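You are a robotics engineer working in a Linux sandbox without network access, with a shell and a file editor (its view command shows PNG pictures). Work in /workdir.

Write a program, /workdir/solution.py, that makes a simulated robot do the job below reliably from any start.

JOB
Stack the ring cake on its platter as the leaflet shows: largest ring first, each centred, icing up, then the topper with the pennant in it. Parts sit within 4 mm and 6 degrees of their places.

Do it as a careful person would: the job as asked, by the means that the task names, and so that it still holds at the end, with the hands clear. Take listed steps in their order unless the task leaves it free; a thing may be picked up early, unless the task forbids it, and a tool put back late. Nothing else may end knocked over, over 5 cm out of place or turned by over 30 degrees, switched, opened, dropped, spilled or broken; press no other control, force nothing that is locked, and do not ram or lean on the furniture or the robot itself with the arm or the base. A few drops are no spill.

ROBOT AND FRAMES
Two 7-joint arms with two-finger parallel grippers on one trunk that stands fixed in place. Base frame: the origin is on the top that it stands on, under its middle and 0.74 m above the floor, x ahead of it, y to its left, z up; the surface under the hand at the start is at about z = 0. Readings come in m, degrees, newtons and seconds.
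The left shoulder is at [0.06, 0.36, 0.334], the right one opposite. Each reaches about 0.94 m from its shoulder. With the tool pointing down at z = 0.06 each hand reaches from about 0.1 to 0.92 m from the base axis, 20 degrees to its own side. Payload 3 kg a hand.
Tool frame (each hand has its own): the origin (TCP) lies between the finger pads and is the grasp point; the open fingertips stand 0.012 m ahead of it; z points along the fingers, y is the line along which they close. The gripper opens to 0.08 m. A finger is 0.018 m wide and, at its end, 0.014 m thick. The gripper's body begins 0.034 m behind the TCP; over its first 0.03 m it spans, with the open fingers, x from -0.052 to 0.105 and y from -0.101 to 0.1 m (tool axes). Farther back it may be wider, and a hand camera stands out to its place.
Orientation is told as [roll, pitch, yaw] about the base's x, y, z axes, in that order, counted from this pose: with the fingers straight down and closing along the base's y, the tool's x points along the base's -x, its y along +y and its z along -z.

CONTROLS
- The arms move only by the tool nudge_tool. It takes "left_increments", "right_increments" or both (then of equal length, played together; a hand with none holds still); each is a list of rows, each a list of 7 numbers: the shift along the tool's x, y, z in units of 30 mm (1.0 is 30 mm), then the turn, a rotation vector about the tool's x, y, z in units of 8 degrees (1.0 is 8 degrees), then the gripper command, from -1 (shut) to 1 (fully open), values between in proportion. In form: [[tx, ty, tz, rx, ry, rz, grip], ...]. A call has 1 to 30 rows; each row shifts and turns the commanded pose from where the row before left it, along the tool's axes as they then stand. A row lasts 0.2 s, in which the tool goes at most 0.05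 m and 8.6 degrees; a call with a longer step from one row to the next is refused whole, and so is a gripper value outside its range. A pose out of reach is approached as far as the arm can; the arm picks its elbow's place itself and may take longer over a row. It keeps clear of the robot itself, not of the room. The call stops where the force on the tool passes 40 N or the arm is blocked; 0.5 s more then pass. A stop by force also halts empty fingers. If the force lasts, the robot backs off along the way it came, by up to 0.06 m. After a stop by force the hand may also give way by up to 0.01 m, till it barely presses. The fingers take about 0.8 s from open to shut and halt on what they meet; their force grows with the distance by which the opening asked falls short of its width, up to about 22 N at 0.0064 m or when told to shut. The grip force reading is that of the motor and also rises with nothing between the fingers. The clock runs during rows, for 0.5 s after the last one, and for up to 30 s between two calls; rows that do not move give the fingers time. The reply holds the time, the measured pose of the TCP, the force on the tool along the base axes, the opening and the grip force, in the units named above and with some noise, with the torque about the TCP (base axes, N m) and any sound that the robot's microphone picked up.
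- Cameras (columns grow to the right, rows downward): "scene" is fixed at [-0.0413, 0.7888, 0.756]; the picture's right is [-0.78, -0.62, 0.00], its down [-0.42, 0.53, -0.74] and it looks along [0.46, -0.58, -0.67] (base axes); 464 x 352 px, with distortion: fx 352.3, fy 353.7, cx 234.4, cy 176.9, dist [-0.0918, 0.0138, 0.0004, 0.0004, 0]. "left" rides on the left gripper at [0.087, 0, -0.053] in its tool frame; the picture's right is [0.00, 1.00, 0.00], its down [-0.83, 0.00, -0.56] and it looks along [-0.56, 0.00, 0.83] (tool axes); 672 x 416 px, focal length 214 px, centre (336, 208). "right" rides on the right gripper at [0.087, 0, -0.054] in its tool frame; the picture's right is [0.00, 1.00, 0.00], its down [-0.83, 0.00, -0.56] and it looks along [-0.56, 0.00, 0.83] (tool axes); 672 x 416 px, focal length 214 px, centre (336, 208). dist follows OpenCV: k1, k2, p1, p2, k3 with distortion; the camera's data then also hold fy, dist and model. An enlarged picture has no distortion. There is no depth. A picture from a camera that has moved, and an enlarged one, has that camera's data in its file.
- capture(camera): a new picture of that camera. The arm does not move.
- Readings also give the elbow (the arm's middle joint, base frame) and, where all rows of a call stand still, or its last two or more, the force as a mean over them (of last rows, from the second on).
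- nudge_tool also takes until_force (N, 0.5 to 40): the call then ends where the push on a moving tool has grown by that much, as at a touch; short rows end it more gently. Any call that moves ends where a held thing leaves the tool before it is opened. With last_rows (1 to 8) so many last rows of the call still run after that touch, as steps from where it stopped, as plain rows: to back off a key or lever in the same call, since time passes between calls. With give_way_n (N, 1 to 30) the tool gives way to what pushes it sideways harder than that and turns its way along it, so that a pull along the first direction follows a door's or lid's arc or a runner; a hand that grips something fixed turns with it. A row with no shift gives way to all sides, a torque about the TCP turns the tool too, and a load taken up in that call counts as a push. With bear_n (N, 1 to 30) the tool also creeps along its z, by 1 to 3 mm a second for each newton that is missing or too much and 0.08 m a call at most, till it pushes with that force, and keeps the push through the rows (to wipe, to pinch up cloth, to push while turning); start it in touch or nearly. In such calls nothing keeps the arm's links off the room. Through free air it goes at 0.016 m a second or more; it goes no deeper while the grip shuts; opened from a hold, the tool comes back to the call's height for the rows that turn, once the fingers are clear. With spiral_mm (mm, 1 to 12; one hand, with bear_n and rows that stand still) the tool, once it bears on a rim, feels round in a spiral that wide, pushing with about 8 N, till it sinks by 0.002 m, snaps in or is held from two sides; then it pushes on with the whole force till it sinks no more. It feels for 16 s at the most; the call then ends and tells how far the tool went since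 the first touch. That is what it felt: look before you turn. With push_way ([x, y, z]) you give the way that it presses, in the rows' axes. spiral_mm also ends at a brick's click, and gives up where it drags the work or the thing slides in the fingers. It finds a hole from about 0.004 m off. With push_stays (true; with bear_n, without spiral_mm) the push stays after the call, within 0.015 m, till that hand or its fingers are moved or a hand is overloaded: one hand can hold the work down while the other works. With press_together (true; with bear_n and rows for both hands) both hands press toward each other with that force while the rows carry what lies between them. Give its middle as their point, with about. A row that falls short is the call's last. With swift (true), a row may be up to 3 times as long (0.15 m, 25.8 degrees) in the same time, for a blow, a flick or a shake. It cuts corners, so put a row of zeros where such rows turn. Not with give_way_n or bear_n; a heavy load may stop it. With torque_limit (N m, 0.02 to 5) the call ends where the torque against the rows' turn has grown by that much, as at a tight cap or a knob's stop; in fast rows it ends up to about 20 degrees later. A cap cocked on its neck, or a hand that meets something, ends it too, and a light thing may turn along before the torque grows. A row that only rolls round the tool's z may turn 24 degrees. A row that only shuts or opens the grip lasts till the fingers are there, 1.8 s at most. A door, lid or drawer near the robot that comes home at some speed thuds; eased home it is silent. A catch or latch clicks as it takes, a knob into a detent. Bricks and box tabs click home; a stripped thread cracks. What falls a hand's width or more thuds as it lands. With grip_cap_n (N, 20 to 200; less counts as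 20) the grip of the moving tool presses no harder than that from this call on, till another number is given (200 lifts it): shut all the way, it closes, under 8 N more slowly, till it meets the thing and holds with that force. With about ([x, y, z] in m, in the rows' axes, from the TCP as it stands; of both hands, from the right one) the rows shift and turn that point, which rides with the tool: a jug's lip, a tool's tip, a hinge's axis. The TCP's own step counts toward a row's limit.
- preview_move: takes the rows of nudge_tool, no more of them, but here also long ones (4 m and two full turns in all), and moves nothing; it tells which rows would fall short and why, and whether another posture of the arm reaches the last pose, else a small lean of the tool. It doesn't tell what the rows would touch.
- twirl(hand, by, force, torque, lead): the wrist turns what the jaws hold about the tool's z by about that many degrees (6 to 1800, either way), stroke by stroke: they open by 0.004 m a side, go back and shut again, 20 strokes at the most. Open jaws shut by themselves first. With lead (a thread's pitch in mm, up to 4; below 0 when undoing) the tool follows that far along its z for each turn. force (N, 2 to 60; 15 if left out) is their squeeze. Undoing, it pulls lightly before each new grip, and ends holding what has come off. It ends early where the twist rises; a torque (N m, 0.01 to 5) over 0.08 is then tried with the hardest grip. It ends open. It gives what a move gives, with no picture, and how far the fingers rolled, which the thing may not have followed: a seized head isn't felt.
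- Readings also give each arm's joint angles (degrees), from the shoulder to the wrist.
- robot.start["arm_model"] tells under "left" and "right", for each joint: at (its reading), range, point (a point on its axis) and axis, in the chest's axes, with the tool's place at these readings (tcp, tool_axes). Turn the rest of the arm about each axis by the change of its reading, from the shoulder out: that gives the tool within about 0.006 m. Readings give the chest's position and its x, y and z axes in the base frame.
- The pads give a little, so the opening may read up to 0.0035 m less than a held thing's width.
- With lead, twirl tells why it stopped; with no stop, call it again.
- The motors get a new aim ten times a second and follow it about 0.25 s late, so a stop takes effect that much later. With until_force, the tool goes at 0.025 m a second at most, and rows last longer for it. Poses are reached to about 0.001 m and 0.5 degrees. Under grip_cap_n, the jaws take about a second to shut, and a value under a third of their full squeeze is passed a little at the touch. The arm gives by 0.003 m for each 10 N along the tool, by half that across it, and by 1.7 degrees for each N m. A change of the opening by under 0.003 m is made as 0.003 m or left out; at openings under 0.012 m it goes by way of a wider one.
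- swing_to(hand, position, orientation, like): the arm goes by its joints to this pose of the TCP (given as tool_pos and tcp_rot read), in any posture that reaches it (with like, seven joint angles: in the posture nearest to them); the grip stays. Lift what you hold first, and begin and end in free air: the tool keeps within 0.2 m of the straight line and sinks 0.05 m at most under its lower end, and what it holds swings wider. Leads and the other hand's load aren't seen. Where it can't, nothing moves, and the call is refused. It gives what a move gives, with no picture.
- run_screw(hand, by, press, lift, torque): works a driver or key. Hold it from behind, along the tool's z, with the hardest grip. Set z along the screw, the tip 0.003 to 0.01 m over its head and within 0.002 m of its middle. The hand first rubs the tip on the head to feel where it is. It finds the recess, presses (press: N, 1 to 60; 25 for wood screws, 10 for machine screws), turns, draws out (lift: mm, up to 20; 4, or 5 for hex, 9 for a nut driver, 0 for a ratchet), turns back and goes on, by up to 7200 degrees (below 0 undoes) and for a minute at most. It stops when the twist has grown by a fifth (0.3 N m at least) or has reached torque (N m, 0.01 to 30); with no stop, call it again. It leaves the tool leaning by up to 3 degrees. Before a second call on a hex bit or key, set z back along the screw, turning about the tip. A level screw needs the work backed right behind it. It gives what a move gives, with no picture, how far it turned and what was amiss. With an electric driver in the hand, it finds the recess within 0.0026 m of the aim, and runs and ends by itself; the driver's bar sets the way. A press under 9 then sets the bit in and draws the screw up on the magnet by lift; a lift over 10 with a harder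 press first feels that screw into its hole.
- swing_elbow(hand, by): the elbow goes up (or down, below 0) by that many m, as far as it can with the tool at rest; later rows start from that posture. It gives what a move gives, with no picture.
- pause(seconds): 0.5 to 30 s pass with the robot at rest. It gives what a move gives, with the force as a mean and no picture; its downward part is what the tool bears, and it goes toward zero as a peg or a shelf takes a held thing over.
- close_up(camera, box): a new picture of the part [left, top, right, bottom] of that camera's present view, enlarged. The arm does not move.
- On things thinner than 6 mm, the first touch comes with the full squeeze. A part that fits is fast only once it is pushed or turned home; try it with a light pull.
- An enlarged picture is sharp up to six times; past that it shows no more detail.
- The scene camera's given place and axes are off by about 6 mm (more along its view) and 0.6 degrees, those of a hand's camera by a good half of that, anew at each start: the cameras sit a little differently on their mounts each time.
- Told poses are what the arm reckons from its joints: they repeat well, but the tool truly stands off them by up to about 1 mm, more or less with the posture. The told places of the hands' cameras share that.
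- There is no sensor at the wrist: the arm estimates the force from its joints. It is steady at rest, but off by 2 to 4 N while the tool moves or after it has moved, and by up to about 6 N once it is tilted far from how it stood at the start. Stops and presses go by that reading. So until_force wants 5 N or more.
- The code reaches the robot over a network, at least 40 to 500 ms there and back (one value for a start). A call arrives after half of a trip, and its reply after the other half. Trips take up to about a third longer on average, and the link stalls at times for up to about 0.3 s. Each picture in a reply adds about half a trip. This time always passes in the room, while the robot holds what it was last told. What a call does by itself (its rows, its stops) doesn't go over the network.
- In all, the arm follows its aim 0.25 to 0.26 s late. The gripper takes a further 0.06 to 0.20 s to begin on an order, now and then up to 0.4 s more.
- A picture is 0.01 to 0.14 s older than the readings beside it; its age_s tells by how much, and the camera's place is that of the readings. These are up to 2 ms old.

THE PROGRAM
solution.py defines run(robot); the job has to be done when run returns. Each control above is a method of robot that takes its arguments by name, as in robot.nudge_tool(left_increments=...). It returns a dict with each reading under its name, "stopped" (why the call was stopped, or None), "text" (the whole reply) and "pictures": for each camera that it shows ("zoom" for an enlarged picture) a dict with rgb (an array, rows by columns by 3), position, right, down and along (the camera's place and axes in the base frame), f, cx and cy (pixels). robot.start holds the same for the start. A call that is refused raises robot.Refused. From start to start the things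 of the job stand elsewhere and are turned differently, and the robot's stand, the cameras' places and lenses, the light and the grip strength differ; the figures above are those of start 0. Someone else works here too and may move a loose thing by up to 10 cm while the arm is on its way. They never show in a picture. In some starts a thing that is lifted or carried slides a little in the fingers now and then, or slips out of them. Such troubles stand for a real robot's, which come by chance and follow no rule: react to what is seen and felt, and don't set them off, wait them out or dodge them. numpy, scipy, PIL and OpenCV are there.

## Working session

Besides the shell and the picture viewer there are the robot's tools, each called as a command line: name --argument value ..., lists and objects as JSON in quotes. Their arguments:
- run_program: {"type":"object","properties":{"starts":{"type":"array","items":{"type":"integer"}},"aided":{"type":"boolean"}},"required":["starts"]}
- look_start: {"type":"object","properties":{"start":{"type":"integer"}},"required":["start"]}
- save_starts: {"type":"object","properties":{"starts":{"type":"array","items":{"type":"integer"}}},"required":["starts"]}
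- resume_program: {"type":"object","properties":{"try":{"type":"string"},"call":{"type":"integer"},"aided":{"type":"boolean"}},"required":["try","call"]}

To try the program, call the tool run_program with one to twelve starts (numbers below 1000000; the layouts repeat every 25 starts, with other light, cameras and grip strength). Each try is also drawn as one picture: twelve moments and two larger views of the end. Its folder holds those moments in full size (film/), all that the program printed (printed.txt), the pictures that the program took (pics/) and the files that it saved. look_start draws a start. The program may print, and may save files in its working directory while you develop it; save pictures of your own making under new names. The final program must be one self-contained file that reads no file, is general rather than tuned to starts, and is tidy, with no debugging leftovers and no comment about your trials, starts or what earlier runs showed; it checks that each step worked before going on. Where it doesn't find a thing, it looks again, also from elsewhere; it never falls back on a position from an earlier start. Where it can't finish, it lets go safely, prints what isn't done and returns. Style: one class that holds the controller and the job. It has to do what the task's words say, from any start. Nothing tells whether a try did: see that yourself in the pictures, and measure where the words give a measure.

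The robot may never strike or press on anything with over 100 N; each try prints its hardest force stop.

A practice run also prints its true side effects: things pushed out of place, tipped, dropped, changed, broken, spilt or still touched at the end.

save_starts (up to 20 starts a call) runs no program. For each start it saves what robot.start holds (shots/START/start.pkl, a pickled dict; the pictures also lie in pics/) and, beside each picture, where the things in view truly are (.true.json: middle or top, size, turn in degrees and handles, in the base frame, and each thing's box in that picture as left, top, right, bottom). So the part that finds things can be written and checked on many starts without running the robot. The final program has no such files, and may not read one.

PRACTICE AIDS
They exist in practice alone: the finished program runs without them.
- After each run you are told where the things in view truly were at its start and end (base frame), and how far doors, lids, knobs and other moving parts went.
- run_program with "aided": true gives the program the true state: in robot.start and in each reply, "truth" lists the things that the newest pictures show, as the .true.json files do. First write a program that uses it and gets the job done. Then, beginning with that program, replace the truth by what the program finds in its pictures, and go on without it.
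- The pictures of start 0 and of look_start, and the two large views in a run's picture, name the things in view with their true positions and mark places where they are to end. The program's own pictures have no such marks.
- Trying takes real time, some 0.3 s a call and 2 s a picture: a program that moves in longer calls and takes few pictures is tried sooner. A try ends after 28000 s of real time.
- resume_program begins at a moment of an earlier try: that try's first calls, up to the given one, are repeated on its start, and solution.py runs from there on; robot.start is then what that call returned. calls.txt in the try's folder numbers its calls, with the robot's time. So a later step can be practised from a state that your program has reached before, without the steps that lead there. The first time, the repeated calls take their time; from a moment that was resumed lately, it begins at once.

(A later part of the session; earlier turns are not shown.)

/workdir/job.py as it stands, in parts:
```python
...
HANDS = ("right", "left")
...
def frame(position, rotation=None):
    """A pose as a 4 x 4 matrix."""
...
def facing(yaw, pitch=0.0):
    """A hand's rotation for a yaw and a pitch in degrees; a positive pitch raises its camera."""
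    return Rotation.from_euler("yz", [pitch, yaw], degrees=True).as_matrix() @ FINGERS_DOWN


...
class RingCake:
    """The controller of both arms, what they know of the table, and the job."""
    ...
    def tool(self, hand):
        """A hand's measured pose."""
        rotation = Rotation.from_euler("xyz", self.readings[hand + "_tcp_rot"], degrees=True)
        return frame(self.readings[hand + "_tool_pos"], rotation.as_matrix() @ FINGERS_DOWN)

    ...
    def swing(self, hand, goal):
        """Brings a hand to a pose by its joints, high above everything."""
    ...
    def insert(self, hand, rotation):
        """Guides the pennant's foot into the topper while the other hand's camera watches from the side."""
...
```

```bash
cd /workdir && sed -n 1,116p dev.py | cut -c1-230
```

```text
import sys,pickle,time; sys.path.insert(0,'/workdir')
from job import *
def key(t):
    k=t['name'].split()[-1]
    return k
class Spy:
    """logs every call; keeps the truth"""
    def __init__(s,robot):
        s.r=robot; s.start=robot.start; s.Refused=robot.Refused; s.log=[]; s.T={}; s.tag=''; s.held=None; s.time=0; s.last=robot.start; s.upd('start',robot.start,{})
    def upd(s,m,r,kw):
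        if 'time' in r: s.time=r['time']; s.last=r
        for t in r.get('truth',[]):
            k=key(t)
            if k=='ring': k=int(round(max(t['size'])*100)*10)
            if k in s.T and k!=s.held and k not in('t-shirt',) and np.linalg.norm(np.subtract(t['centre'],s.T[k]['centre']))>.0025: print('   MOVED',k,s.T[k]['centre'],t['centre'],'tilt',t.get('tilt'),m,s.time,'L',s.last['left_too
            s.T[k]=t
        if r.get('stopped') or r.get('heard') or 'out of reach' in r.get('text',''): print('   !',s.time,m,str(r.get('stopped'))[:110],r.get('heard'),[l[:200] for l in r.get('text','').split('\n') if 'out of reach' in l][:1] or ''
        s.log.append(dict(m=m,hand=kw.get('camera'),tag=s.tag,r={k:v for k,v in r.items() if k not in('text','truth','pictures')},pictures=r.get('pictures'),T=dict(s.T),held=s.held,last={k:v for k,v in s.last.items() if k.startswi
    def __getattr__(s,m):
        f=getattr(s.r,m)
        def call(**kw):
            try: r=f(**kw)
            except s.Refused as e: print('   REFUSED',m,kw if m=='swing_to' else '',e); raise
            s.upd(m,r,kw); return r
        return call

def true(T,k):
    t=T[k]; c=np.array(t['centre'],float); f,tp=t['foot_top_z']
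    if k in RINGS: c[2]-=.0066
    elif k=='platter': c[2]=tp
    elif k=='topper': c[2]=tp-.031
    else: c+=[0,.0185,0]; c[2]=f
    return frame(c)
mm=lambda v:','.join('%.1f'%x for x in np.asarray(v)*1000)
brief=lambda t:t and '%s tilt %s yaw %s'%(t['centre'],t['tilt'],t['yaw'])
class Dev(RingCake):
    """the real program, with a log of what it believes against the truth"""
    inject={}; at=None; count=None; rng=None; lifted=False
    def err(s,k,pose):
        if k not in s.robot.T: return '?'
        if s.robot.T[k]['tilt']>8 or pose[2,2]<.99: return 'FALLEN mid %s tilt %.0f head %.0f | %s'%(place_points(pose,np.array({'topper':[0,0,.0105],'pennant':[0,-.0185,.0425]}.get(k,[0,0,.0065]))).round(3).tolist(),np.degrees(np
        return mm((pose-true(s.robot.T,k))[:3,3])
    def look(s,hand,point=None,zoom=1.0):
        s.robot.tag=' '.join([sys._getframe(2 if sys._getframe(1).f_code.co_name in('<listcomp>','look_down') else 1).f_code.co_name,str(getattr(s,'now',''))]); v=super().look(hand,point,zoom); s.robot.log[-1]['state']=dict(things
    def nudge(s,h,rows,**o):
        if s.count is not None and s.held[h] and 'until_force' not in o:
            if s.count<len(rows):
                rows=[list(r) for r in rows[:s.count+1]]+[[0.]*7]; s.count=None; g=rows[0][6]
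                for r in rows[-2:]: r[6]=min(1,g+.5)
                super().nudge(h,rows); print('   INJECT',s.held[h][0],s.readings[h+'_tool_pos'],'call',len(s.robot.log)-1); super().nudge(h,[[0.]*6+[g]]*2); return 'the held thing left the tool'
            s.count-=len(rows)
        return super().nudge(h,rows,**o)
    def pick(s,h,name,grip):
        s.count=None; ok=super().pick(h,name,grip)
        if ok and s.inject.get(name,0)>s.rng.random(): s.count=int(s.rng.integers(0,17)) if s.at is None else s.at; s.inject={**s.inject,name:s.inject[name]/4}
        return ok
    def fit(s,*a,**k):
        r=super().fit(*a,**k); s.share=r[1]; s.best=max(getattr(s,'best',0),min(r[1].values())); return r
    def survey(s):
        ok=super().survey(); print('survey',ok,s.board.round(3).tolist(),s.robot.time,' '.join('%s:%s'%(k,s.err(k,p)) for k,p in s.things.items())); return ok
    def enlarge(s,view,name):
        v,p=super().enlarge(view,name); w=s.sample(v,place_points(p,circle(mid_radius(name)+.0048,.0115,720))[None])@WARM; print('   ZOOM',name,'%.2f'%s.share[name],s.err(name,p),'icing %.2f'%np.mean(w<.7*np.nanmedian(w))); return
    def hole_is_clear(s,view,name,pose):
        radii = np.r_[mid_radius(name), (name / 2000 - RING_WALL) * np.linspace(0.3, 0.85, 8)]; g=np.exp(s.sample(view,np.stack([place_points(pose, circle(radius, RING_HEIGHT / 2, 90)) for radius in radii])))@WARM
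        ok=super().hole_is_clear(view,name,pose); print('   HOLE',name,'%.2f'%(np.nanpercentile(g[1:],92)/np.nanmedian(g[0])),'' if ok else 'FAIL'); return ok
    def browning(s,name,upper):
        r=super().browning(name,upper); s.sp=getattr(s,'sp',[])[-1:]+[r]; return r
    def find_turn(s,name):
        super().find_turn(name); yaw=lambda k:np.degrees(np.arctan2(s.things[k][1,0],s.things[k][0,0])); T=s.robot.T
        if any(x is None for x in s.sp): print('   TURN',name,'FAIL',[x is None for x in s.sp]); return
        m=180*np.fft.irfft(np.sum(s.sp[1]*s.sp[0].conj(),0),360); i=m.argmax(); far=np.abs((np.arange(360)-i+180)%360-180)>15; mir=180*np.fft.irfft(np.sum(s.sp[1]*s.sp[0],0),360)
        print('   TURN',name,'%.2f/%.2f mirror %.2f'%(m[i],m[far].max(),mir.max()),'rel %.0f'%(yaw(name)-yaw(name+10)),'true',T[name]['yaw']-T[name+10]['yaw'],'err %.0f'%((yaw(name)-yaw(name+10)-T[name]['yaw']+T[name+10]['yaw']+18
    def plan_detour(s,name): return s.plan(name,True)
    def plan(s,name,detour=False):
        s.now=name; r=super().plan_detour(name) if detour else super().plan(name)
        f=lambda T:(T[:3,3].round(3).tolist(),round(np.degrees(np.arctan2(-T[0,1],T[1,1]))),round(np.degrees(np.arccos(min(1,-T[2,2])))))
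        print('DETOUR' if detour else 'PLAN',name,r and (r[0],f(s.things[name]@r[1]),f(r[2])),s.robot.time,len(s.robot.log)-1); return r
    def see(s,view,name,*a):
        s.best=0; ok=super().see(view,name,*a); print('   see',name,'%.2f'%s.best,s.err(name,s.things[name]),'' if ok else 'FAIL'); return ok
    def spot(s,name,views,ways=None):
        s.best=0; ok=super().spot(name,views,ways)
        if len(views)<4 or not ok: print('   SPOT',name,ok,'%.2f'%s.best,s.err(name,s.things[name]) if ok else brief(s.robot.T.get(name)),len(s.robot.log)-1)
        return ok
    def take_hold(s,h,name):
        s.robot.held=name; ok=super().take_hold(h,name); print('   grip',round(s.opening[h],4),s.readings[h+'_gripper_width'],s.readings[h+'_gripper_force'],'z',s.readings[h+'_tool_pos'][2],'' if ok else 'FAIL'); return ok
    def let_go(s,h,name):
        s.count=None; super().let_go(h,name); s.robot.held=None
    def lower(s,h,path,step=.002):
        r=super().lower(h,path,step)
        if r>.0005: print('   SHORT',mm([r]),s.readings[h+'_wrist_force'])
        return r
    def see_held(s,h):
        s.best=0; name,old=s.held[h]; r=super().see_held(h)
        print('   held',name,'%.2f'%s.best,'UNSEEN %s'%brief(s.robot.T.get(name)) if r is None else 'd %s err %s tilt %.1f/%s'%(mm(s.tool(h)[:3,:3]@(r-old)[:3,3]),s.err(name,s.tool(h)@r),np.degrees(np.arccos(min(1,(s.tool(h)@r)[2,
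    def check_hold(s,h):
        name=s.held[h][0]; ok=super().check_hold(h)
        if not ok: print('   LOST',name,s.readings[h+'_tool_pos'],s.robot.time)
        return ok
    def sight_pennant(s,h,g):
        s.best=0; r=super().sight_pennant(h,g); print('   sight %.2f'%s.best,'FAIL' if r is None else (mm(r[:3,3]-place_points(s.things['topper'],.031*UP)),np.degrees(r[:2,2]).round(1).tolist(),s.err('topper',s.things['topper']),'
    def plan_sweep(s,name):
        r=super().plan_sweep(name); print('SWEEP',name,r and (r[0],r[1][:3,3].round(3).tolist(),r[2].round(3).tolist(),r[1][:3,2].round(2).tolist()),len(s.robot.log)-1); return r
    skip=()
    def attempt(s,name):
        if name not in s.skip: super().attempt(name)
    def check(s,name):
        if name in s.skip: s.skip.remove(name); return True
        ok=super().check(name); T=s.robot.T; print('   check',name,'' if ok else 'FAIL',name in s.things and mm((s.things[name]-s.seat(name))[:3,3]),'true',mm((true(T,name)-true(T,'platter'))[:3,3]),T[name]['tilt'],s.robot.time); 
def resumed(spy,cases):
    import os,crop; here=os.getcwd(); os.chdir('/workdir')
    for run,i,name in cases:
        if abs(crop.LOG(run)[i]['last']['time']-spy.start['time'])<2: break
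    else: print('NO CASE',spy.start['time'])
    L,j0,v=crop.restore(run,i); os.chdir(here); j=Dev.__new__(Dev); j.__dict__.update(j0.__dict__); j.robot=spy; spy.T={**L[i]['T'],**spy.T}
    j.readings={**L[i]['last'],**spy.start}; spy.last=j.readings; j.aim={h:j.tool(h) for h in HANDS}; j.hand=v.hand; j.working=set(HANDS); j.skip=list(PARTS[:PARTS.index(name)])
    j.home=dict(next(e for e in L if 'state' in e and e['tag'].startswith('pick'))['state']['things']); j.survey=lambda:(j.check(name),True)[1]; return j
```

```bash
cd /workdir && cat > exp9.py <<'E'
import sys; sys.path.insert(0,"/workdir")
import numpy as np, job
from job import *
def run(robot):
    c=RingCake.__new__(RingCake); c.robot=robot; c.readings=robot.start
    c.shoulder={'left':np.array([.06,.36,.334]),'right':np.array([.06,-.36,.334])}
    c.aim={h:c.tool(h) for h in HANDS}; c.opening={'right':0.0,'left':0.08}; c.held={'right':('pennant',np.eye(4)),'left':None}
    print(c.swing('right',frame([0.3048,0.1911,0.30],facing(119.97,-75.136))),c.readings['right_tool_pos'],c.readings['right_tcp_rot'],c.readings['right_gripper_width'])
E
printf 'import sys; sys.path.insert(0,"/workdir")\nimport exp9\ndef run(robot): exp9.run(robot)\n' > solution.py
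```

```text
(no output)
```

resume_program --try "065_start234" --call 496 --aided true

```text
start 234: the program ran to its end; ended at 849 s after 6 calls; force stops 0; side effects: cake pennant is still touched; picture: runs/068_start234/film.png
truly, at the start (base frame, m): almond cake ring middle [0.44, -0.255, 0.012], turned -90.0 degrees; almond cake ring middle [0.445, -0.075, 0.012], turned -90.0 degrees; almond cake ring middle [0.51, 0.436, 0.012], turned 178.0 degrees; almond cake ring middle [0.285, 0.005, 0.012], turned -90.0 degrees; almond cake ring middle [0.31, 0.385, 0.012], turned -90.0 degrees; almond cake ring middle [0.295, -0.14, 0.012], turned -90.0 degrees; almond cake ring middle [0.29, -0.275, 0.012], turned -90.0 degrees; almond cake ring middle [0.47, 0.07, 0.012], turned -90.0 degrees; almond cake ring middle [0.465, 0.31, 0.012], turned -90.0 degrees; almond cake ring middle [0.33, 0.498, 0.012], turned -90.0 degrees; almond cake ring middle [0.44, -0.255, 0.012], turned -90.0 degrees; striped cake topper middle [0.485, 0.225, 0.029], turned -90.0 degrees; cake pennant middle [0.485, 0.14, 0.046], turned -90.0 degrees; ring cake leaflet middle [0.63, 0.095, 0.133], turned -90.0 degrees; cake platter middle [0.3, 0.2, 0.015], turned -90.0 degrees
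truly, at the end (base frame, m): almond cake ring middle [0.299, 0.199, 0.032], turned -30.0 degrees; almond cake ring middle [0.3, 0.199, 0.045], turned -45.0 degrees; almond cake ring middle [0.3, 0.201, 0.058], turned 119.0 degrees; almond cake ring middle [0.3, 0.2, 0.071], turned -76.0 degrees; almond cake ring middle [0.299, 0.201, 0.084], turned -121.0 degrees; almond cake ring middle [0.3, 0.199, 0.097], turned -76.0 degrees; almond cake ring middle [0.301, 0.199, 0.11], turned -60.0 degrees; almond cake ring middle [0.301, 0.2, 0.123], turned -76.0 degrees; almond cake ring middle [0.301, 0.2, 0.136], turned -122.0 degrees; almond cake ring middle [0.299, 0.2, 0.149], turned -138.0 degrees; almond cake ring middle [0.3, 0.2, 0.162], turned -34.0 degrees; striped cake topper middle [0.299, 0.2, 0.178], turned -83.0 degrees; cake pennant middle [0.317, 0.209, 0.296], turned 30.0 degrees; cake platter middle [0.3, 0.2, 0.015], turned -90.0 degrees; pastry board middle [0.36, 0.095, 0.013], turned -90.0 degrees; ring cake leaflet middle [0.63, 0.095, 0.133], turned -90.0 degrees
True [0.3048, 0.1912, 0.2997] [-0.1, -75.0, 120.0] 0.0046
```

```bash
cd /workdir && tail -8 runs/068_start234/calls.txt; cp job.py solution.py; cp job.py job_v10.py; python -m pyflakes solution.py 2>&1 | head; python -c "import solution"
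```

```text
494 832.1 s nudge_tool
495 833.8 s nudge_tool
496 836.5 s nudge_tool
497 837.6 s nudge_tool
498 841.9 s swing_to
499 843.0 s nudge_tool
500 846.2 s swing_to
501 848.6 s nudge_tool
python3.13: No module named pyflakes
```

run_program --starts '[246,247,248,249,250,251,252,253,254,255,256,257]'

```text
start 246: the program ran to its end; ended at 585 s after 436 calls; force stops 0; side effects: none; picture: runs/069_start246/film.png
truly, at the start (base frame, m): almond cake ring middle [0.44, -0.205, 0.012], turned -90.0 degrees; almond cake ring middle [0.445, -0.025, 0.012], turned -90.0 degrees; almond cake ring middle [0.45, 0.495, 0.012], turned -90.0 degrees; almond cake ring middle [0.285, 0.055, 0.012], turned -90.0 degrees; almond cake ring middle [0.31, 0.435, 0.012], turned -90.0 degrees; almond cake ring middle [0.295, -0.09, 0.012], turned -90.0 degrees; almond cake ring middle [0.29, -0.225, 0.012], turned -90.0 degrees; almond cake ring middle [0.47, 0.12, 0.012], turned -90.0 degrees; almond cake ring middle [0.465, 0.36, 0.012], turned -90.0 degrees; almond cake ring middle [0.33, 0.548, 0.012], turned -90.0 degrees; almond cake ring middle [0.44, -0.205, 0.012], turned -90.0 degrees; striped cake topper middle [0.485, 0.275, 0.029], turned -90.0 degrees; cake pennant middle [0.485, 0.19, 0.046], turned -90.0 degrees; ring cake leaflet middle [0.63, 0.145, 0.133], turned -90.0 degrees; cake platter middle [0.3, 0.25, 0.015], turned -90.0 degrees
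truly, at the end (base frame, m): almond cake ring middle [0.3, 0.249, 0.032], turned 10.0 degrees; almond cake ring middle [0.299, 0.25, 0.045], turned -65.0 degrees; almond cake ring middle [0.3, 0.25, 0.058], turned -140.0 degrees; almond cake ring middle [0.3, 0.249, 0.071], turned -95.0 degrees; almond cake ring middle [0.299, 0.249, 0.084], turned -140.0 degrees; almond cake ring middle [0.3, 0.25, 0.097], turned -65.0 degrees; almond cake ring middle [0.3, 0.25, 0.11], turned -80.0 degrees; almond cake ring middle [0.3, 0.25, 0.123], turned -66.0 degrees; almond cake ring middle [0.3, 0.25, 0.136], turned -111.0 degrees; almond cake ring middle [0.3, 0.25, 0.149], turned -162.0 degrees; almond cake ring middle [0.3, 0.25, 0.162], turned -58.0 degrees; striped cake topper middle [0.301, 0.25, 0.178], turned -89.0 degrees; cake pennant middle [0.301, 0.23, 0.215], turned -90.0 degrees
The cake is stacked, with topper and pennant.

start 247: the program ran to its end; ended at 687 s after 456 calls; force stops 0; side effects: none; picture: runs/069_start247/film.png
truly, at the start (base frame, m): almond cake ring middle [0.44, -0.205, 0.012], turned -90.0 degrees; almond cake ring middle [0.445, -0.025, 0.012], turned -90.0 degrees; almond cake ring middle [0.45, 0.495, 0.012], turned -90.0 degrees; almond cake ring middle [0.285, 0.055, 0.012], turned -90.0 degrees; almond cake ring middle [0.31, 0.435, 0.012], turned -90.0 degrees; almond cake ring middle [0.295, -0.09, 0.012], turned -90.0 degrees; almond cake ring middle [0.29, -0.225, 0.012], turned -90.0 degrees; almond cake ring middle [0.47, 0.12, 0.012], turned -90.0 degrees; almond cake ring middle [0.465, 0.36, 0.012], turned -90.0 degrees; almond cake ring middle [0.33, 0.548, 0.012], turned -90.0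 degrees; almond cake ring middle [0.44, -0.205, 0.012], turned -90.0 degrees; striped cake topper middle [0.485, 0.275, 0.029], turned -90.0 degrees; cake pennant middle [0.485, 0.19, 0.046], turned -90.0 degrees; ring cake leaflet middle [0.63, 0.145, 0.133], turned -90.0 degrees; pastry board middle [0.36, 0.145, 0.013], turned -90.0 degrees; yellow t-shirt middle [0.356, -0.375, 0.045], its own corners (two of the hem, then the upper outer ends) [[0.354, -0.438, 0.007], [0.351, -0.386, 0.006], [0.452, -0.319, 0.006], [0.273, -0.424, 0.006]], the middle of its top edge [0.38, -0.322, 0.021], 16% lying open
truly, at the end (base frame, m): almond cake ring middle [0.3, 0.25, 0.032], turned 10.0 degrees; almond cake ring middle [0.3, 0.249, 0.045], turned -65.0 degrees; almond cake ring middle [0.3, 0.249, 0.058], turned -140.0 degrees; almond cake ring middle [0.3, 0.249, 0.071], turned -95.0 degrees; almond cake ring middle [0.3, 0.249, 0.084], turned -140.0 degrees; almond cake ring middle [0.301, 0.25, 0.097], turned -65.0 degrees; almond cake ring middle [0.301, 0.25, 0.11], turned -49.0 degrees; almond cake ring middle [0.3, 0.25, 0.123], turned -65.0 degrees; almond cake ring middle [0.299, 0.25, 0.136], turned -111.0 degrees; almond cake ring middle [0.3, 0.25, 0.149], turned -157.0 degrees; almond cake ring middle [0.3, 0.25, 0.162], turned -81.0 degrees; striped cake topper middle [0.3, 0.25, 0.178], turned -90.0 degrees; cake pennant middle [0.3, 0.23, 0.215], turned -90.0 degrees
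The cake is stacked, with topper and pennant.

start 248: the program ran to its end; ended at 556 s after 435 calls; force stops 0; side effects: none; picture: runs/069_start248/film.png
truly, at the start (base frame, m): almond cake ring middle [0.44, -0.205, 0.012], turned -90.0 degrees; almond cake ring middle [0.445, -0.025, 0.012], turned -90.0 degrees; almond cake ring middle [0.45, 0.495, 0.012], turned -90.0 degrees; almond cake ring middle [0.285, 0.055, 0.012], turned -90.0 degrees; almond cake ring middle [0.31, 0.435, 0.012], turned -90.0 degrees; almond cake ring middle [0.295, -0.09, 0.012], turned -90.0 degrees; almond cake ring middle [0.29, -0.225, 0.012], turned -90.0 degrees; almond cake ring middle [0.47, 0.12, 0.012], turned -90.0 degrees; almond cake ring middle [0.465, 0.36, 0.012], turned -90.0 degrees; almond cake ring middle [0.33, 0.548, 0.012], turned -90.0 degrees; almond cake ring middle [0.44, -0.205, 0.012], turned -90.0 degrees; striped cake topper middle [0.485, 0.275, 0.029], turned -90.0 degrees; cake pennant middle [0.485, 0.19, 0.046], turned -90.0 degrees; ring cake leaflet middle [0.63, 0.145, 0.133], turned -90.0 degrees; cake platter middle [0.3, 0.25, 0.015], turned -90.0 degrees; pastry board middle [0.36, 0.145, 0.013], turned -90.0 degrees
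truly, at the end (base frame, m): almond cake ring middle [0.301, 0.249, 0.032], turned 10.0 degrees; almond cake ring middle [0.3, 0.249, 0.045], turned -66.0 degrees; almond cake ring middle [0.299, 0.25, 0.058], turned -141.0 degrees; almond cake ring middle [0.301, 0.25, 0.071], turned -96.0 degrees; almond cake ring middle [0.3, 0.25, 0.084], turned -141.0 degrees; almond cake ring middle [0.301, 0.25, 0.097], turned -66.0 degrees; almond cake ring middle [0.301, 0.25, 0.11], turned -80.0 degrees; almond cake ring middle [0.301, 0.251, 0.123], turned -65.0 degrees; almond cake ring middle [0.3, 0.25, 0.136], turned -110.0 degrees; almond cake ring middle [0.299, 0.25, 0.149], turned -156.0 degrees; almond cake ring middle [0.301, 0.25, 0.162], turned -51.0 degrees; striped cake topper middle [0.3, 0.25, 0.178], turned -83.0 degrees; cake pennant middle [0.301, 0.23, 0.215], turned -89.0 degrees
The cake is stacked, with topper and pennant.

start 249: the program ran to its end; ended at 810 s after 538 calls; force stops 0; side effects: none; picture: runs/069_start249/film.png
truly, at the start (base frame, m): almond cake ring middle [0.44, -0.205, 0.012], turned -90.0 degrees; almond cake ring middle [0.445, -0.025, 0.012], turned -90.0 degrees; almond cake ring middle [0.45, 0.495, 0.012], turned -90.0 degrees; almond cake ring middle [0.285, 0.055, 0.012], turned -90.0 degrees; almond cake ring middle [0.31, 0.435, 0.012], turned -90.0 degrees; almond cake ring middle [0.295, -0.09, 0.012], turned -90.0 degrees; almond cake ring middle [0.29, -0.225, 0.012], turned -90.0 degrees; almond cake ring middle [0.47, 0.12, 0.012], turned -90.0 degrees; almond cake ring middle [0.465, 0.36, 0.012], turned -90.0 degrees; almond cake ring middle [0.33, 0.548, 0.012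], turned -90.0 degrees; almond cake ring middle [0.44, -0.205, 0.012], turned -90.0 degrees; striped cake topper middle [0.485, 0.275, 0.029], turned -90.0 degrees; cake pennant middle [0.485, 0.19, 0.046], turned -90.0 degrees; ring cake leaflet middle [0.63, 0.145, 0.133], turned -90.0 degrees; pastry board middle [0.36, 0.145, 0.013], turned -90.0 degrees; cake platter middle [0.3, 0.25, 0.015], turned -90.0 degrees
truly, at the end (base frame, m): almond cake ring middle [0.3, 0.25, 0.032], turned 10.0 degrees; almond cake ring middle [0.299, 0.249, 0.045], turned -66.0 degrees; almond cake ring middle [0.3, 0.25, 0.058], turned -141.0 degrees; almond cake ring middle [0.3, 0.25, 0.071], turned -96.0 degrees; almond cake ring middle [0.3, 0.25, 0.084], turned -141.0 degrees; almond cake ring middle [0.3, 0.251, 0.097], turned -66.0 degrees; almond cake ring middle [0.3, 0.25, 0.11], turned -80.0 degrees; almond cake ring middle [0.3, 0.25, 0.123], turned -65.0 degrees; almond cake ring middle [0.3, 0.25, 0.136], turned -110.0 degrees; almond cake ring middle [0.3, 0.25, 0.149], turned -156.0 degrees; almond cake ring middle [0.301, 0.25, 0.162], turned -51.0 degrees; striped cake topper middle [0.48, 0.31, 0.022], turned 9.0 degrees; cake pennant middle [0.485, 0.19, 0.046], turned -90.0 degrees
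Not in place: topper, pennant

start 250: the program ran to its end; ended at 655 s after 437 calls; force stops 0; side effects: none; picture: runs/069_start250/film.png
truly, at the start (base frame, m): almond cake ring middle [0.44, -0.205, 0.012], turned -90.0 degrees; almond cake ring middle [0.445, -0.025, 0.012], turned -90.0 degrees; almond cake ring middle [0.45, 0.495, 0.012], turned -90.0 degrees; almond cake ring middle [0.285, 0.055, 0.012], turned -90.0 degrees; almond cake ring middle [0.31, 0.435, 0.012], turned -90.0 degrees; almond cake ring middle [0.295, -0.09, 0.012], turned -90.0 degrees; almond cake ring middle [0.306, -0.211, 0.012], turned 1.0 degrees; almond cake ring middle [0.47, 0.12, 0.012], turned -90.0 degrees; almond cake ring middle [0.465, 0.36, 0.012], turned -90.0 degrees; almond cake ring middle [0.33, 0.548, 0.012], turned -90.0 degrees; almond cake ring middle [0.44, -0.205, 0.012], turned -90.0 degrees; striped cake topper middle [0.485, 0.275, 0.029], turned -90.0 degrees; cake pennant middle [0.485, 0.19, 0.046], turned -90.0 degrees; ring cake leaflet middle [0.63, 0.145, 0.133], turned -90.0 degrees; pastry board middle [0.36, 0.145, 0.013], turned -90.0 degrees; cake platter middle [0.3, 0.25, 0.015], turned -90.0 degrees
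truly, at the end (base frame, m): almond cake ring middle [0.3, 0.249, 0.032], turned 10.0 degrees; almond cake ring middle [0.3, 0.249, 0.045], turned -65.0 degrees; almond cake ring middle [0.3, 0.25, 0.058], turned -140.0 degrees; almond cake ring middle [0.3, 0.25, 0.071], turned -95.0 degrees; almond cake ring middle [0.3, 0.25, 0.084], turned -140.0 degrees; almond cake ring middle [0.301, 0.25, 0.097], turned -65.0 degrees; almond cake ring middle [0.299, 0.25, 0.11], turned 10.0 degrees; almond cake ring middle [0.3, 0.251, 0.123], turned -66.0 degrees; almond cake ring middle [0.299, 0.251, 0.136], turned -112.0 degrees; almond cake ring middle [0.299, 0.25, 0.149], turned -158.0 degrees; almond cake ring middle [0.3, 0.25, 0.162], turned -81.0 degrees; striped cake topper middle [0.301, 0.249, 0.178], turned -88.0 degrees; cake pennant middle [0.3, 0.229, 0.215], turned -90.0 degrees
The cake is stacked, with topper and pennant.

start 251: the program ran to its end; ended at 610 s after 431 calls; force stops 0; side effects: none; picture: runs/069_start251/film.png
truly, at the start (base frame, m): almond cake ring middle [0.44, -0.205, 0.012], turned -90.0 degrees; almond cake ring middle [0.445, -0.025, 0.012], turned -90.0 degrees; almond cake ring middle [0.45, 0.495, 0.012], turned -90.0 degrees; almond cake ring middle [0.285, 0.055, 0.012], turned -90.0 degrees; almond cake ring middle [0.31, 0.435, 0.012], turned -90.0 degrees; almond cake ring middle [0.295, -0.09, 0.012], turned -90.0 degrees; almond cake ring middle [0.274, -0.222, 0.012], turned 20.0 degrees; almond cake ring middle [0.47, 0.12, 0.012], turned -90.0 degrees; almond cake ring middle [0.446, 0.347, 0.012], turned -2.0 degrees; almond cake ring middle [0.33, 0.548, 0.012], turned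 -90.0 degrees; almond cake ring middle [0.44, -0.205, 0.012], turned -90.0 degrees; striped cake topper middle [0.485, 0.275, 0.029], turned -90.0 degrees; cake pennant middle [0.485, 0.19, 0.046], turned -90.0 degrees; ring cake leaflet middle [0.63, 0.145, 0.133], turned -90.0 degrees; cake platter middle [0.3, 0.25, 0.015], turned -90.0 degrees; pastry board middle [0.36, 0.145, 0.013], turned -90.0 degrees
truly, at the end (base frame, m): almond cake ring middle [0.3, 0.249, 0.032], turned 10.0 degrees; almond cake ring middle [0.3, 0.249, 0.045], turned -66.0 degrees; almond cake ring middle [0.3, 0.251, 0.058], turned -141.0 degrees; almond cake ring middle [0.3, 0.25, 0.071], turned -96.0 degrees; almond cake ring middle [0.3, 0.25, 0.084], turned -141.0 degrees; almond cake ring middle [0.3, 0.25, 0.097], turned -66.0 degrees; almond cake ring middle [0.299, 0.249, 0.11], turned 39.0 degrees; almond cake ring middle [0.3, 0.25, 0.123], turned -67.0 degrees; almond cake ring middle [0.301, 0.25, 0.136], turned -23.0 degrees; almond cake ring middle [0.3, 0.25, 0.149], turned -159.0 degrees; almond cake ring middle [0.3, 0.249, 0.162], turned -84.0 degrees; striped cake topper middle [0.3, 0.25, 0.178], turned -89.0 degrees; cake pennant middle [0.3, 0.229, 0.215], turned -90.0 degrees
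The cake is stacked, with topper and pennant.

start 252: the program ran to its end; ended at 573 s after 431 calls; force stops 0; side effects: none; picture: runs/069_start252/film.png
truly, at the start (base frame, m): almond cake ring middle [0.44, -0.205, 0.012], turned -90.0 degrees; almond cake ring middle [0.445, -0.025, 0.012], turned -90.0 degrees; almond cake ring middle [0.45, 0.495, 0.012], turned -90.0 degrees; almond cake ring middle [0.285, 0.055, 0.012], turned -90.0 degrees; almond cake ring middle [0.31, 0.435, 0.012], turned -90.0 degrees; almond cake ring middle [0.295, -0.09, 0.012], turned -90.0 degrees; almond cake ring middle [0.29, -0.225, 0.012], turned -90.0 degrees; almond cake ring middle [0.47, 0.12, 0.012], turned -90.0 degrees; almond cake ring middle [0.448, 0.346, 0.012], turned 7.0 degrees; almond cake ring middle [0.33, 0.548, 0.012], turned -90.0 degrees; almond cake ring middle [0.44, -0.205, 0.012], turned -90.0 degrees; striped cake topper middle [0.485, 0.275, 0.029], turned -90.0 degrees; cake pennant middle [0.485, 0.19, 0.046], turned -90.0 degrees; ring cake leaflet middle [0.63, 0.145, 0.133], turned -90.0 degrees; cake platter middle [0.3, 0.25, 0.015], turned -90.0 degrees; pastry board middle [0.36, 0.145, 0.013], turned -90.0 degrees
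truly, at the end (base frame, m): almond cake ring middle [0.299, 0.249, 0.032], turned 11.0 degrees; almond cake ring middle [0.299, 0.251, 0.045], turned -65.0 degrees; almond cake ring middle [0.3, 0.25, 0.058], turned -140.0 degrees; almond cake ring middle [0.299, 0.25, 0.071], turned -95.0 degrees; almond cake ring middle [0.3, 0.25, 0.084], turned -140.0 degrees; almond cake ring middle [0.299, 0.25, 0.097], turned -65.0 degrees; almond cake ring middle [0.299, 0.25, 0.11], turned -80.0 degrees; almond cake ring middle [0.299, 0.25, 0.123], turned -66.0 degrees; almond cake ring middle [0.3, 0.25, 0.136], turned -22.0 degrees; almond cake ring middle [0.301, 0.25, 0.149], turned -157.0 degrees; almond cake ring middle [0.299, 0.25, 0.162], turned -81.0 degrees; striped cake topper middle [0.299, 0.251, 0.178], turned -90.0 degrees; cake pennant middle [0.299, 0.23, 0.215], turned -89.0 degrees
The cake is stacked, with topper and pennant.

start 253: the program ran to its end; ended at 660 s after 489 calls; force stops 0; side effects: none; picture: runs/069_start253/film.png
truly, at the start (base frame, m): almond cake ring middle [0.44, -0.255, 0.012], turned -90.0 degrees; almond cake ring middle [0.445, -0.075, 0.012], turned -90.0 degrees; almond cake ring middle [0.45, 0.445, 0.012], turned -90.0 degrees; almond cake ring middle [0.285, 0.005, 0.012], turned -90.0 degrees; almond cake ring middle [0.31, 0.385, 0.012], turned -90.0 degrees; almond cake ring middle [0.295, -0.14, 0.012], turned -90.0 degrees; almond cake ring middle [0.273, -0.269, 0.012], turned -35.0 degrees; almond cake ring middle [0.47, 0.07, 0.012], turned -90.0 degrees; almond cake ring middle [0.465, 0.31, 0.012], turned -90.0 degrees; almond cake ring middle [0.33, 0.498, 0.012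], turned -90.0 degrees; almond cake ring middle [0.44, -0.255, 0.012], turned -90.0 degrees; striped cake topper middle [0.485, 0.225, 0.029], turned -90.0 degrees; cake pennant middle [0.485, 0.14, 0.046], turned -90.0 degrees; ring cake leaflet middle [0.63, 0.095, 0.133], turned -90.0 degrees; cake platter middle [0.3, 0.2, 0.015], turned -90.0 degrees; pastry board middle [0.36, 0.095, 0.013], turned -90.0 degrees
truly, at the end (base frame, m): almond cake ring middle [0.3, 0.199, 0.032], turned -30.0 degrees; almond cake ring middle [0.299, 0.199, 0.045], turned -45.0 degrees; almond cake ring middle [0.3, 0.201, 0.058], turned -150.0 degrees; almond cake ring middle [0.3, 0.2, 0.071], turned -75.0 degrees; almond cake ring middle [0.3, 0.2, 0.084], turned -120.0 degrees; almond cake ring middle [0.301, 0.2, 0.097], turned -75.0 degrees; almond cake ring middle [0.302, 0.2, 0.11], turned 0.0 degrees; almond cake ring middle [0.3, 0.2, 0.123], turned -75.0 degrees; almond cake ring middle [0.301, 0.199, 0.136], turned -120.0 degrees; almond cake ring middle [0.299, 0.2, 0.149], turned -136.0 degrees; almond cake ring middle [0.158, 0.206, 0.007], turned -94.0 degrees; striped cake topper middle [0.485, 0.225, 0.029], turned -82.0 degrees; cake pennant middle [0.485, 0.139, 0.046], turned -90.0 degrees
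Not in place: ring of 50 mm, topper, pennant

start 254: the program ran to its end; ended at 769 s after 451 calls; force stops 0; side effects: none; picture: runs/069_start254/film.png
truly, at the start (base frame, m): almond cake ring middle [0.44, -0.255, 0.012], turned -90.0 degrees; almond cake ring middle [0.445, -0.075, 0.012], turned -90.0 degrees; almond cake ring middle [0.506, 0.445, 0.012], turned 73.0 degrees; almond cake ring middle [0.285, 0.005, 0.012], turned -90.0 degrees; almond cake ring middle [0.31, 0.385, 0.012], turned -90.0 degrees; almond cake ring middle [0.295, -0.14, 0.012], turned -90.0 degrees; almond cake ring middle [0.293, -0.257, 0.012], turned -88.0 degrees; almond cake ring middle [0.47, 0.07, 0.012], turned -90.0 degrees; almond cake ring middle [0.465, 0.31, 0.012], turned -90.0 degrees; almond cake ring middle [0.33, 0.498, 0.012], turned -90.0 degrees; almond cake ring middle [0.44, -0.255, 0.012], turned -90.0 degrees; striped cake topper middle [0.485, 0.225, 0.029], turned -90.0 degrees; cake pennant middle [0.485, 0.14, 0.046], turned -90.0 degrees; ring cake leaflet middle [0.63, 0.095, 0.133], turned -90.0 degrees; yellow t-shirt middle [0.356, -0.425, 0.045], its own corners (two of the hem, then the upper outer ends) [[0.354, -0.488, 0.007], [0.351, -0.436, 0.006], [0.452, -0.369, 0.006], [0.273, -0.474, 0.006]], the middle of its top edge [0.38, -0.372, 0.021], 16% lying open; pastry board middle [0.36, 0.095, 0.013], turned -90.0 degrees
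truly, at the end (base frame, m): almond cake ring middle [0.3, 0.2, 0.032], turned -31.0 degrees; almond cake ring middle [0.3, 0.2, 0.045], turned -46.0 degrees; almond cake ring middle [0.3, 0.201, 0.058], turned 29.0 degrees; almond cake ring middle [0.3, 0.2, 0.071], turned -76.0 degrees; almond cake ring middle [0.3, 0.201, 0.084], turned -121.0 degrees; almond cake ring middle [0.3, 0.2, 0.097], turned -76.0 degrees; almond cake ring middle [0.301, 0.2, 0.11], turned -61.0 degrees; almond cake ring middle [0.3, 0.201, 0.123], turned -76.0 degrees; almond cake ring middle [0.3, 0.2, 0.136], turned -121.0 degrees; almond cake ring middle [0.301, 0.2, 0.149], turned -137.0 degrees; almond cake ring middle [0.3, 0.199, 0.162], turned -35.0 degrees; striped cake topper middle [0.301, 0.199, 0.178], turned -86.0 degrees; cake pennant middle [0.301, 0.18, 0.216], turned -90.0 degrees
The cake is stacked, with topper and pennant.

start 255: the program ran to its end; ended at 611 s after 453 calls; force stops 0; side effects: none; picture: runs/069_start255/film.png
truly, at the start (base frame, m): almond cake ring middle [0.44, -0.205, 0.012], turned -90.0 degrees; almond cake ring middle [0.445, -0.025, 0.012], turned -90.0 degrees; almond cake ring middle [0.45, 0.495, 0.012], turned -90.0 degrees; almond cake ring middle [0.285, 0.055, 0.012], turned -90.0 degrees; almond cake ring middle [0.31, 0.435, 0.012], turned -90.0 degrees; almond cake ring middle [0.295, -0.09, 0.012], turned -90.0 degrees; almond cake ring middle [0.29, -0.225, 0.012], turned -90.0 degrees; almond cake ring middle [0.47, 0.12, 0.012], turned -90.0 degrees; almond cake ring middle [0.457, 0.351, 0.012], turned 117.0 degrees; almond cake ring middle [0.314, 0.541, 0.012], turned 102.0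 degrees; almond cake ring middle [0.44, -0.205, 0.012], turned -90.0 degrees; striped cake topper middle [0.485, 0.275, 0.029], turned -90.0 degrees; cake pennant middle [0.485, 0.19, 0.046], turned -90.0 degrees; ring cake leaflet middle [0.63, 0.145, 0.133], turned -90.0 degrees; cake platter middle [0.3, 0.25, 0.015], turned -90.0 degrees; pastry board middle [0.36, 0.145, 0.013], turned -90.0 degrees
truly, at the end (base frame, m): almond cake ring middle [0.3, 0.249, 0.032], turned 10.0 degrees; almond cake ring middle [0.299, 0.25, 0.045], turned -65.0 degrees; almond cake ring middle [0.3, 0.25, 0.058], turned -140.0 degrees; almond cake ring middle [0.299, 0.249, 0.071], turned -95.0 degrees; almond cake ring middle [0.3, 0.25, 0.084], turned -140.0 degrees; almond cake ring middle [0.299, 0.25, 0.097], turned -65.0 degrees; almond cake ring middle [0.3, 0.25, 0.11], turned -80.0 degrees; almond cake ring middle [0.3, 0.25, 0.123], turned -65.0 degrees; almond cake ring middle [0.3, 0.25, 0.136], turned 98.0 degrees; almond cake ring middle [0.3, 0.25, 0.149], turned 53.0 degrees; almond cake ring middle [0.3, 0.25, 0.162], turned -52.0 degrees; striped cake topper middle [0.3, 0.25, 0.178], turned -90.0 degrees; cake pennant middle [0.3, 0.229, 0.215], turned -89.0 degrees
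The cake is stacked, with topper and pennant.

start 256: the program ran to its end; ended at 617 s after 440 calls; force stops 0; side effects: none; picture: runs/069_start256/film.png
truly, at the start (base frame, m): almond cake ring middle [0.44, -0.205, 0.012], turned -90.0 degrees; almond cake ring middle [0.445, -0.025, 0.012], turned -90.0 degrees; almond cake ring middle [0.45, 0.495, 0.012], turned -90.0 degrees; almond cake ring middle [0.285, 0.055, 0.012], turned -90.0 degrees; almond cake ring middle [0.31, 0.435, 0.012], turned -90.0 degrees; almond cake ring middle [0.295, -0.09, 0.012], turned -90.0 degrees; almond cake ring middle [0.29, -0.225, 0.012], turned -90.0 degrees; almond cake ring middle [0.47, 0.12, 0.012], turned -90.0 degrees; almond cake ring middle [0.465, 0.36, 0.012], turned -90.0 degrees; almond cake ring middle [0.33, 0.548, 0.012], turned -90.0 degrees; almond cake ring middle [0.44, -0.205, 0.012], turned -90.0 degrees; striped cake topper middle [0.485, 0.275, 0.029], turned -90.0 degrees; cake pennant middle [0.485, 0.19, 0.046], turned -90.0 degrees; ring cake leaflet middle [0.635, 0.153, 0.133], turned -90.0 degrees; cake platter middle [0.3, 0.25, 0.015], turned -90.0 degrees; pastry board middle [0.36, 0.145, 0.013], turned -90.0 degrees
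truly, at the end (base frame, m): almond cake ring middle [0.299, 0.25, 0.032], turned 10.0 degrees; almond cake ring middle [0.299, 0.249, 0.045], turned -65.0 degrees; almond cake ring middle [0.299, 0.25, 0.058], turned -140.0 degrees; almond cake ring middle [0.299, 0.249, 0.071], turned -95.0 degrees; almond cake ring middle [0.3, 0.25, 0.084], turned -140.0 degrees; almond cake ring middle [0.299, 0.249, 0.097], turned -65.0 degrees; almond cake ring middle [0.299, 0.25, 0.11], turned -80.0 degrees; almond cake ring middle [0.299, 0.251, 0.123], turned -66.0 degrees; almond cake ring middle [0.3, 0.25, 0.136], turned -111.0 degrees; almond cake ring middle [0.3, 0.249, 0.149], turned -157.0 degrees; almond cake ring middle [0.299, 0.251, 0.162], turned -53.0 degrees; striped cake topper middle [0.299, 0.252, 0.178], turned -89.0 degrees; cake pennant middle [0.3, 0.231, 0.215], turned -88.0 degrees
The cake is stacked, with topper and pennant.

start 257: the program ran to its end; ended at 704 s after 440 calls; force stops 0; side effects: none; picture: runs/069_start257/film.png
truly, at the start (base frame, m): almond cake ring middle [0.44, -0.205, 0.012], turned -90.0 degrees; almond cake ring middle [0.445, -0.025, 0.012], turned -90.0 degrees; almond cake ring middle [0.511, 0.494, 0.012], turned -79.0 degrees; almond cake ring middle [0.285, 0.055, 0.012], turned -90.0 degrees; almond cake ring middle [0.31, 0.435, 0.012], turned -90.0 degrees; almond cake ring middle [0.295, -0.09, 0.012], turned -90.0 degrees; almond cake ring middle [0.271, -0.213, 0.012], turned -117.0 degrees; almond cake ring middle [0.47, 0.12, 0.012], turned -90.0 degrees; almond cake ring middle [0.46, 0.348, 0.012], turned -172.0 degrees; almond cake ring middle [0.338, 0.576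, 0.012], turned -93.0 degrees; almond cake ring middle [0.44, -0.205, 0.012], turned -90.0 degrees; striped cake topper middle [0.485, 0.275, 0.029], turned -90.0 degrees; cake pennant middle [0.485, 0.19, 0.046], turned -90.0 degrees; ring cake leaflet middle [0.63, 0.145, 0.133], turned -90.0 degrees; cake platter middle [0.3, 0.25, 0.015], turned -90.0 degrees; pastry board middle [0.36, 0.145, 0.013], turned -90.0 degrees
truly, at the end (base frame, m): almond cake ring middle [0.3, 0.248, 0.032], turned 0.0 degrees; almond cake ring middle [0.299, 0.249, 0.045], turned -45.0 degrees; almond cake ring middle [0.299, 0.25, 0.058], turned -120.0 degrees; almond cake ring middle [0.3, 0.25, 0.071], turned -75.0 degrees; almond cake ring middle [0.3, 0.249, 0.084], turned -120.0 degrees; almond cake ring middle [0.3, 0.249, 0.097], turned -75.0 degrees; almond cake ring middle [0.302, 0.25, 0.11], turned -87.0 degrees; almond cake ring middle [0.3, 0.249, 0.123], turned -72.0 degrees; almond cake ring middle [0.299, 0.25, 0.136], turned -177.0 degrees; almond cake ring middle [0.299, 0.25, 0.149], turned -164.0 degrees; almond cake ring middle [0.3, 0.25, 0.162], turned -57.0 degrees; striped cake topper middle [0.3, 0.249, 0.178], turned -90.0 degrees; cake pennant middle [0.301, 0.229, 0.215], turned -90.0 degrees
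The cake is stacked, with topper and pennant.
```

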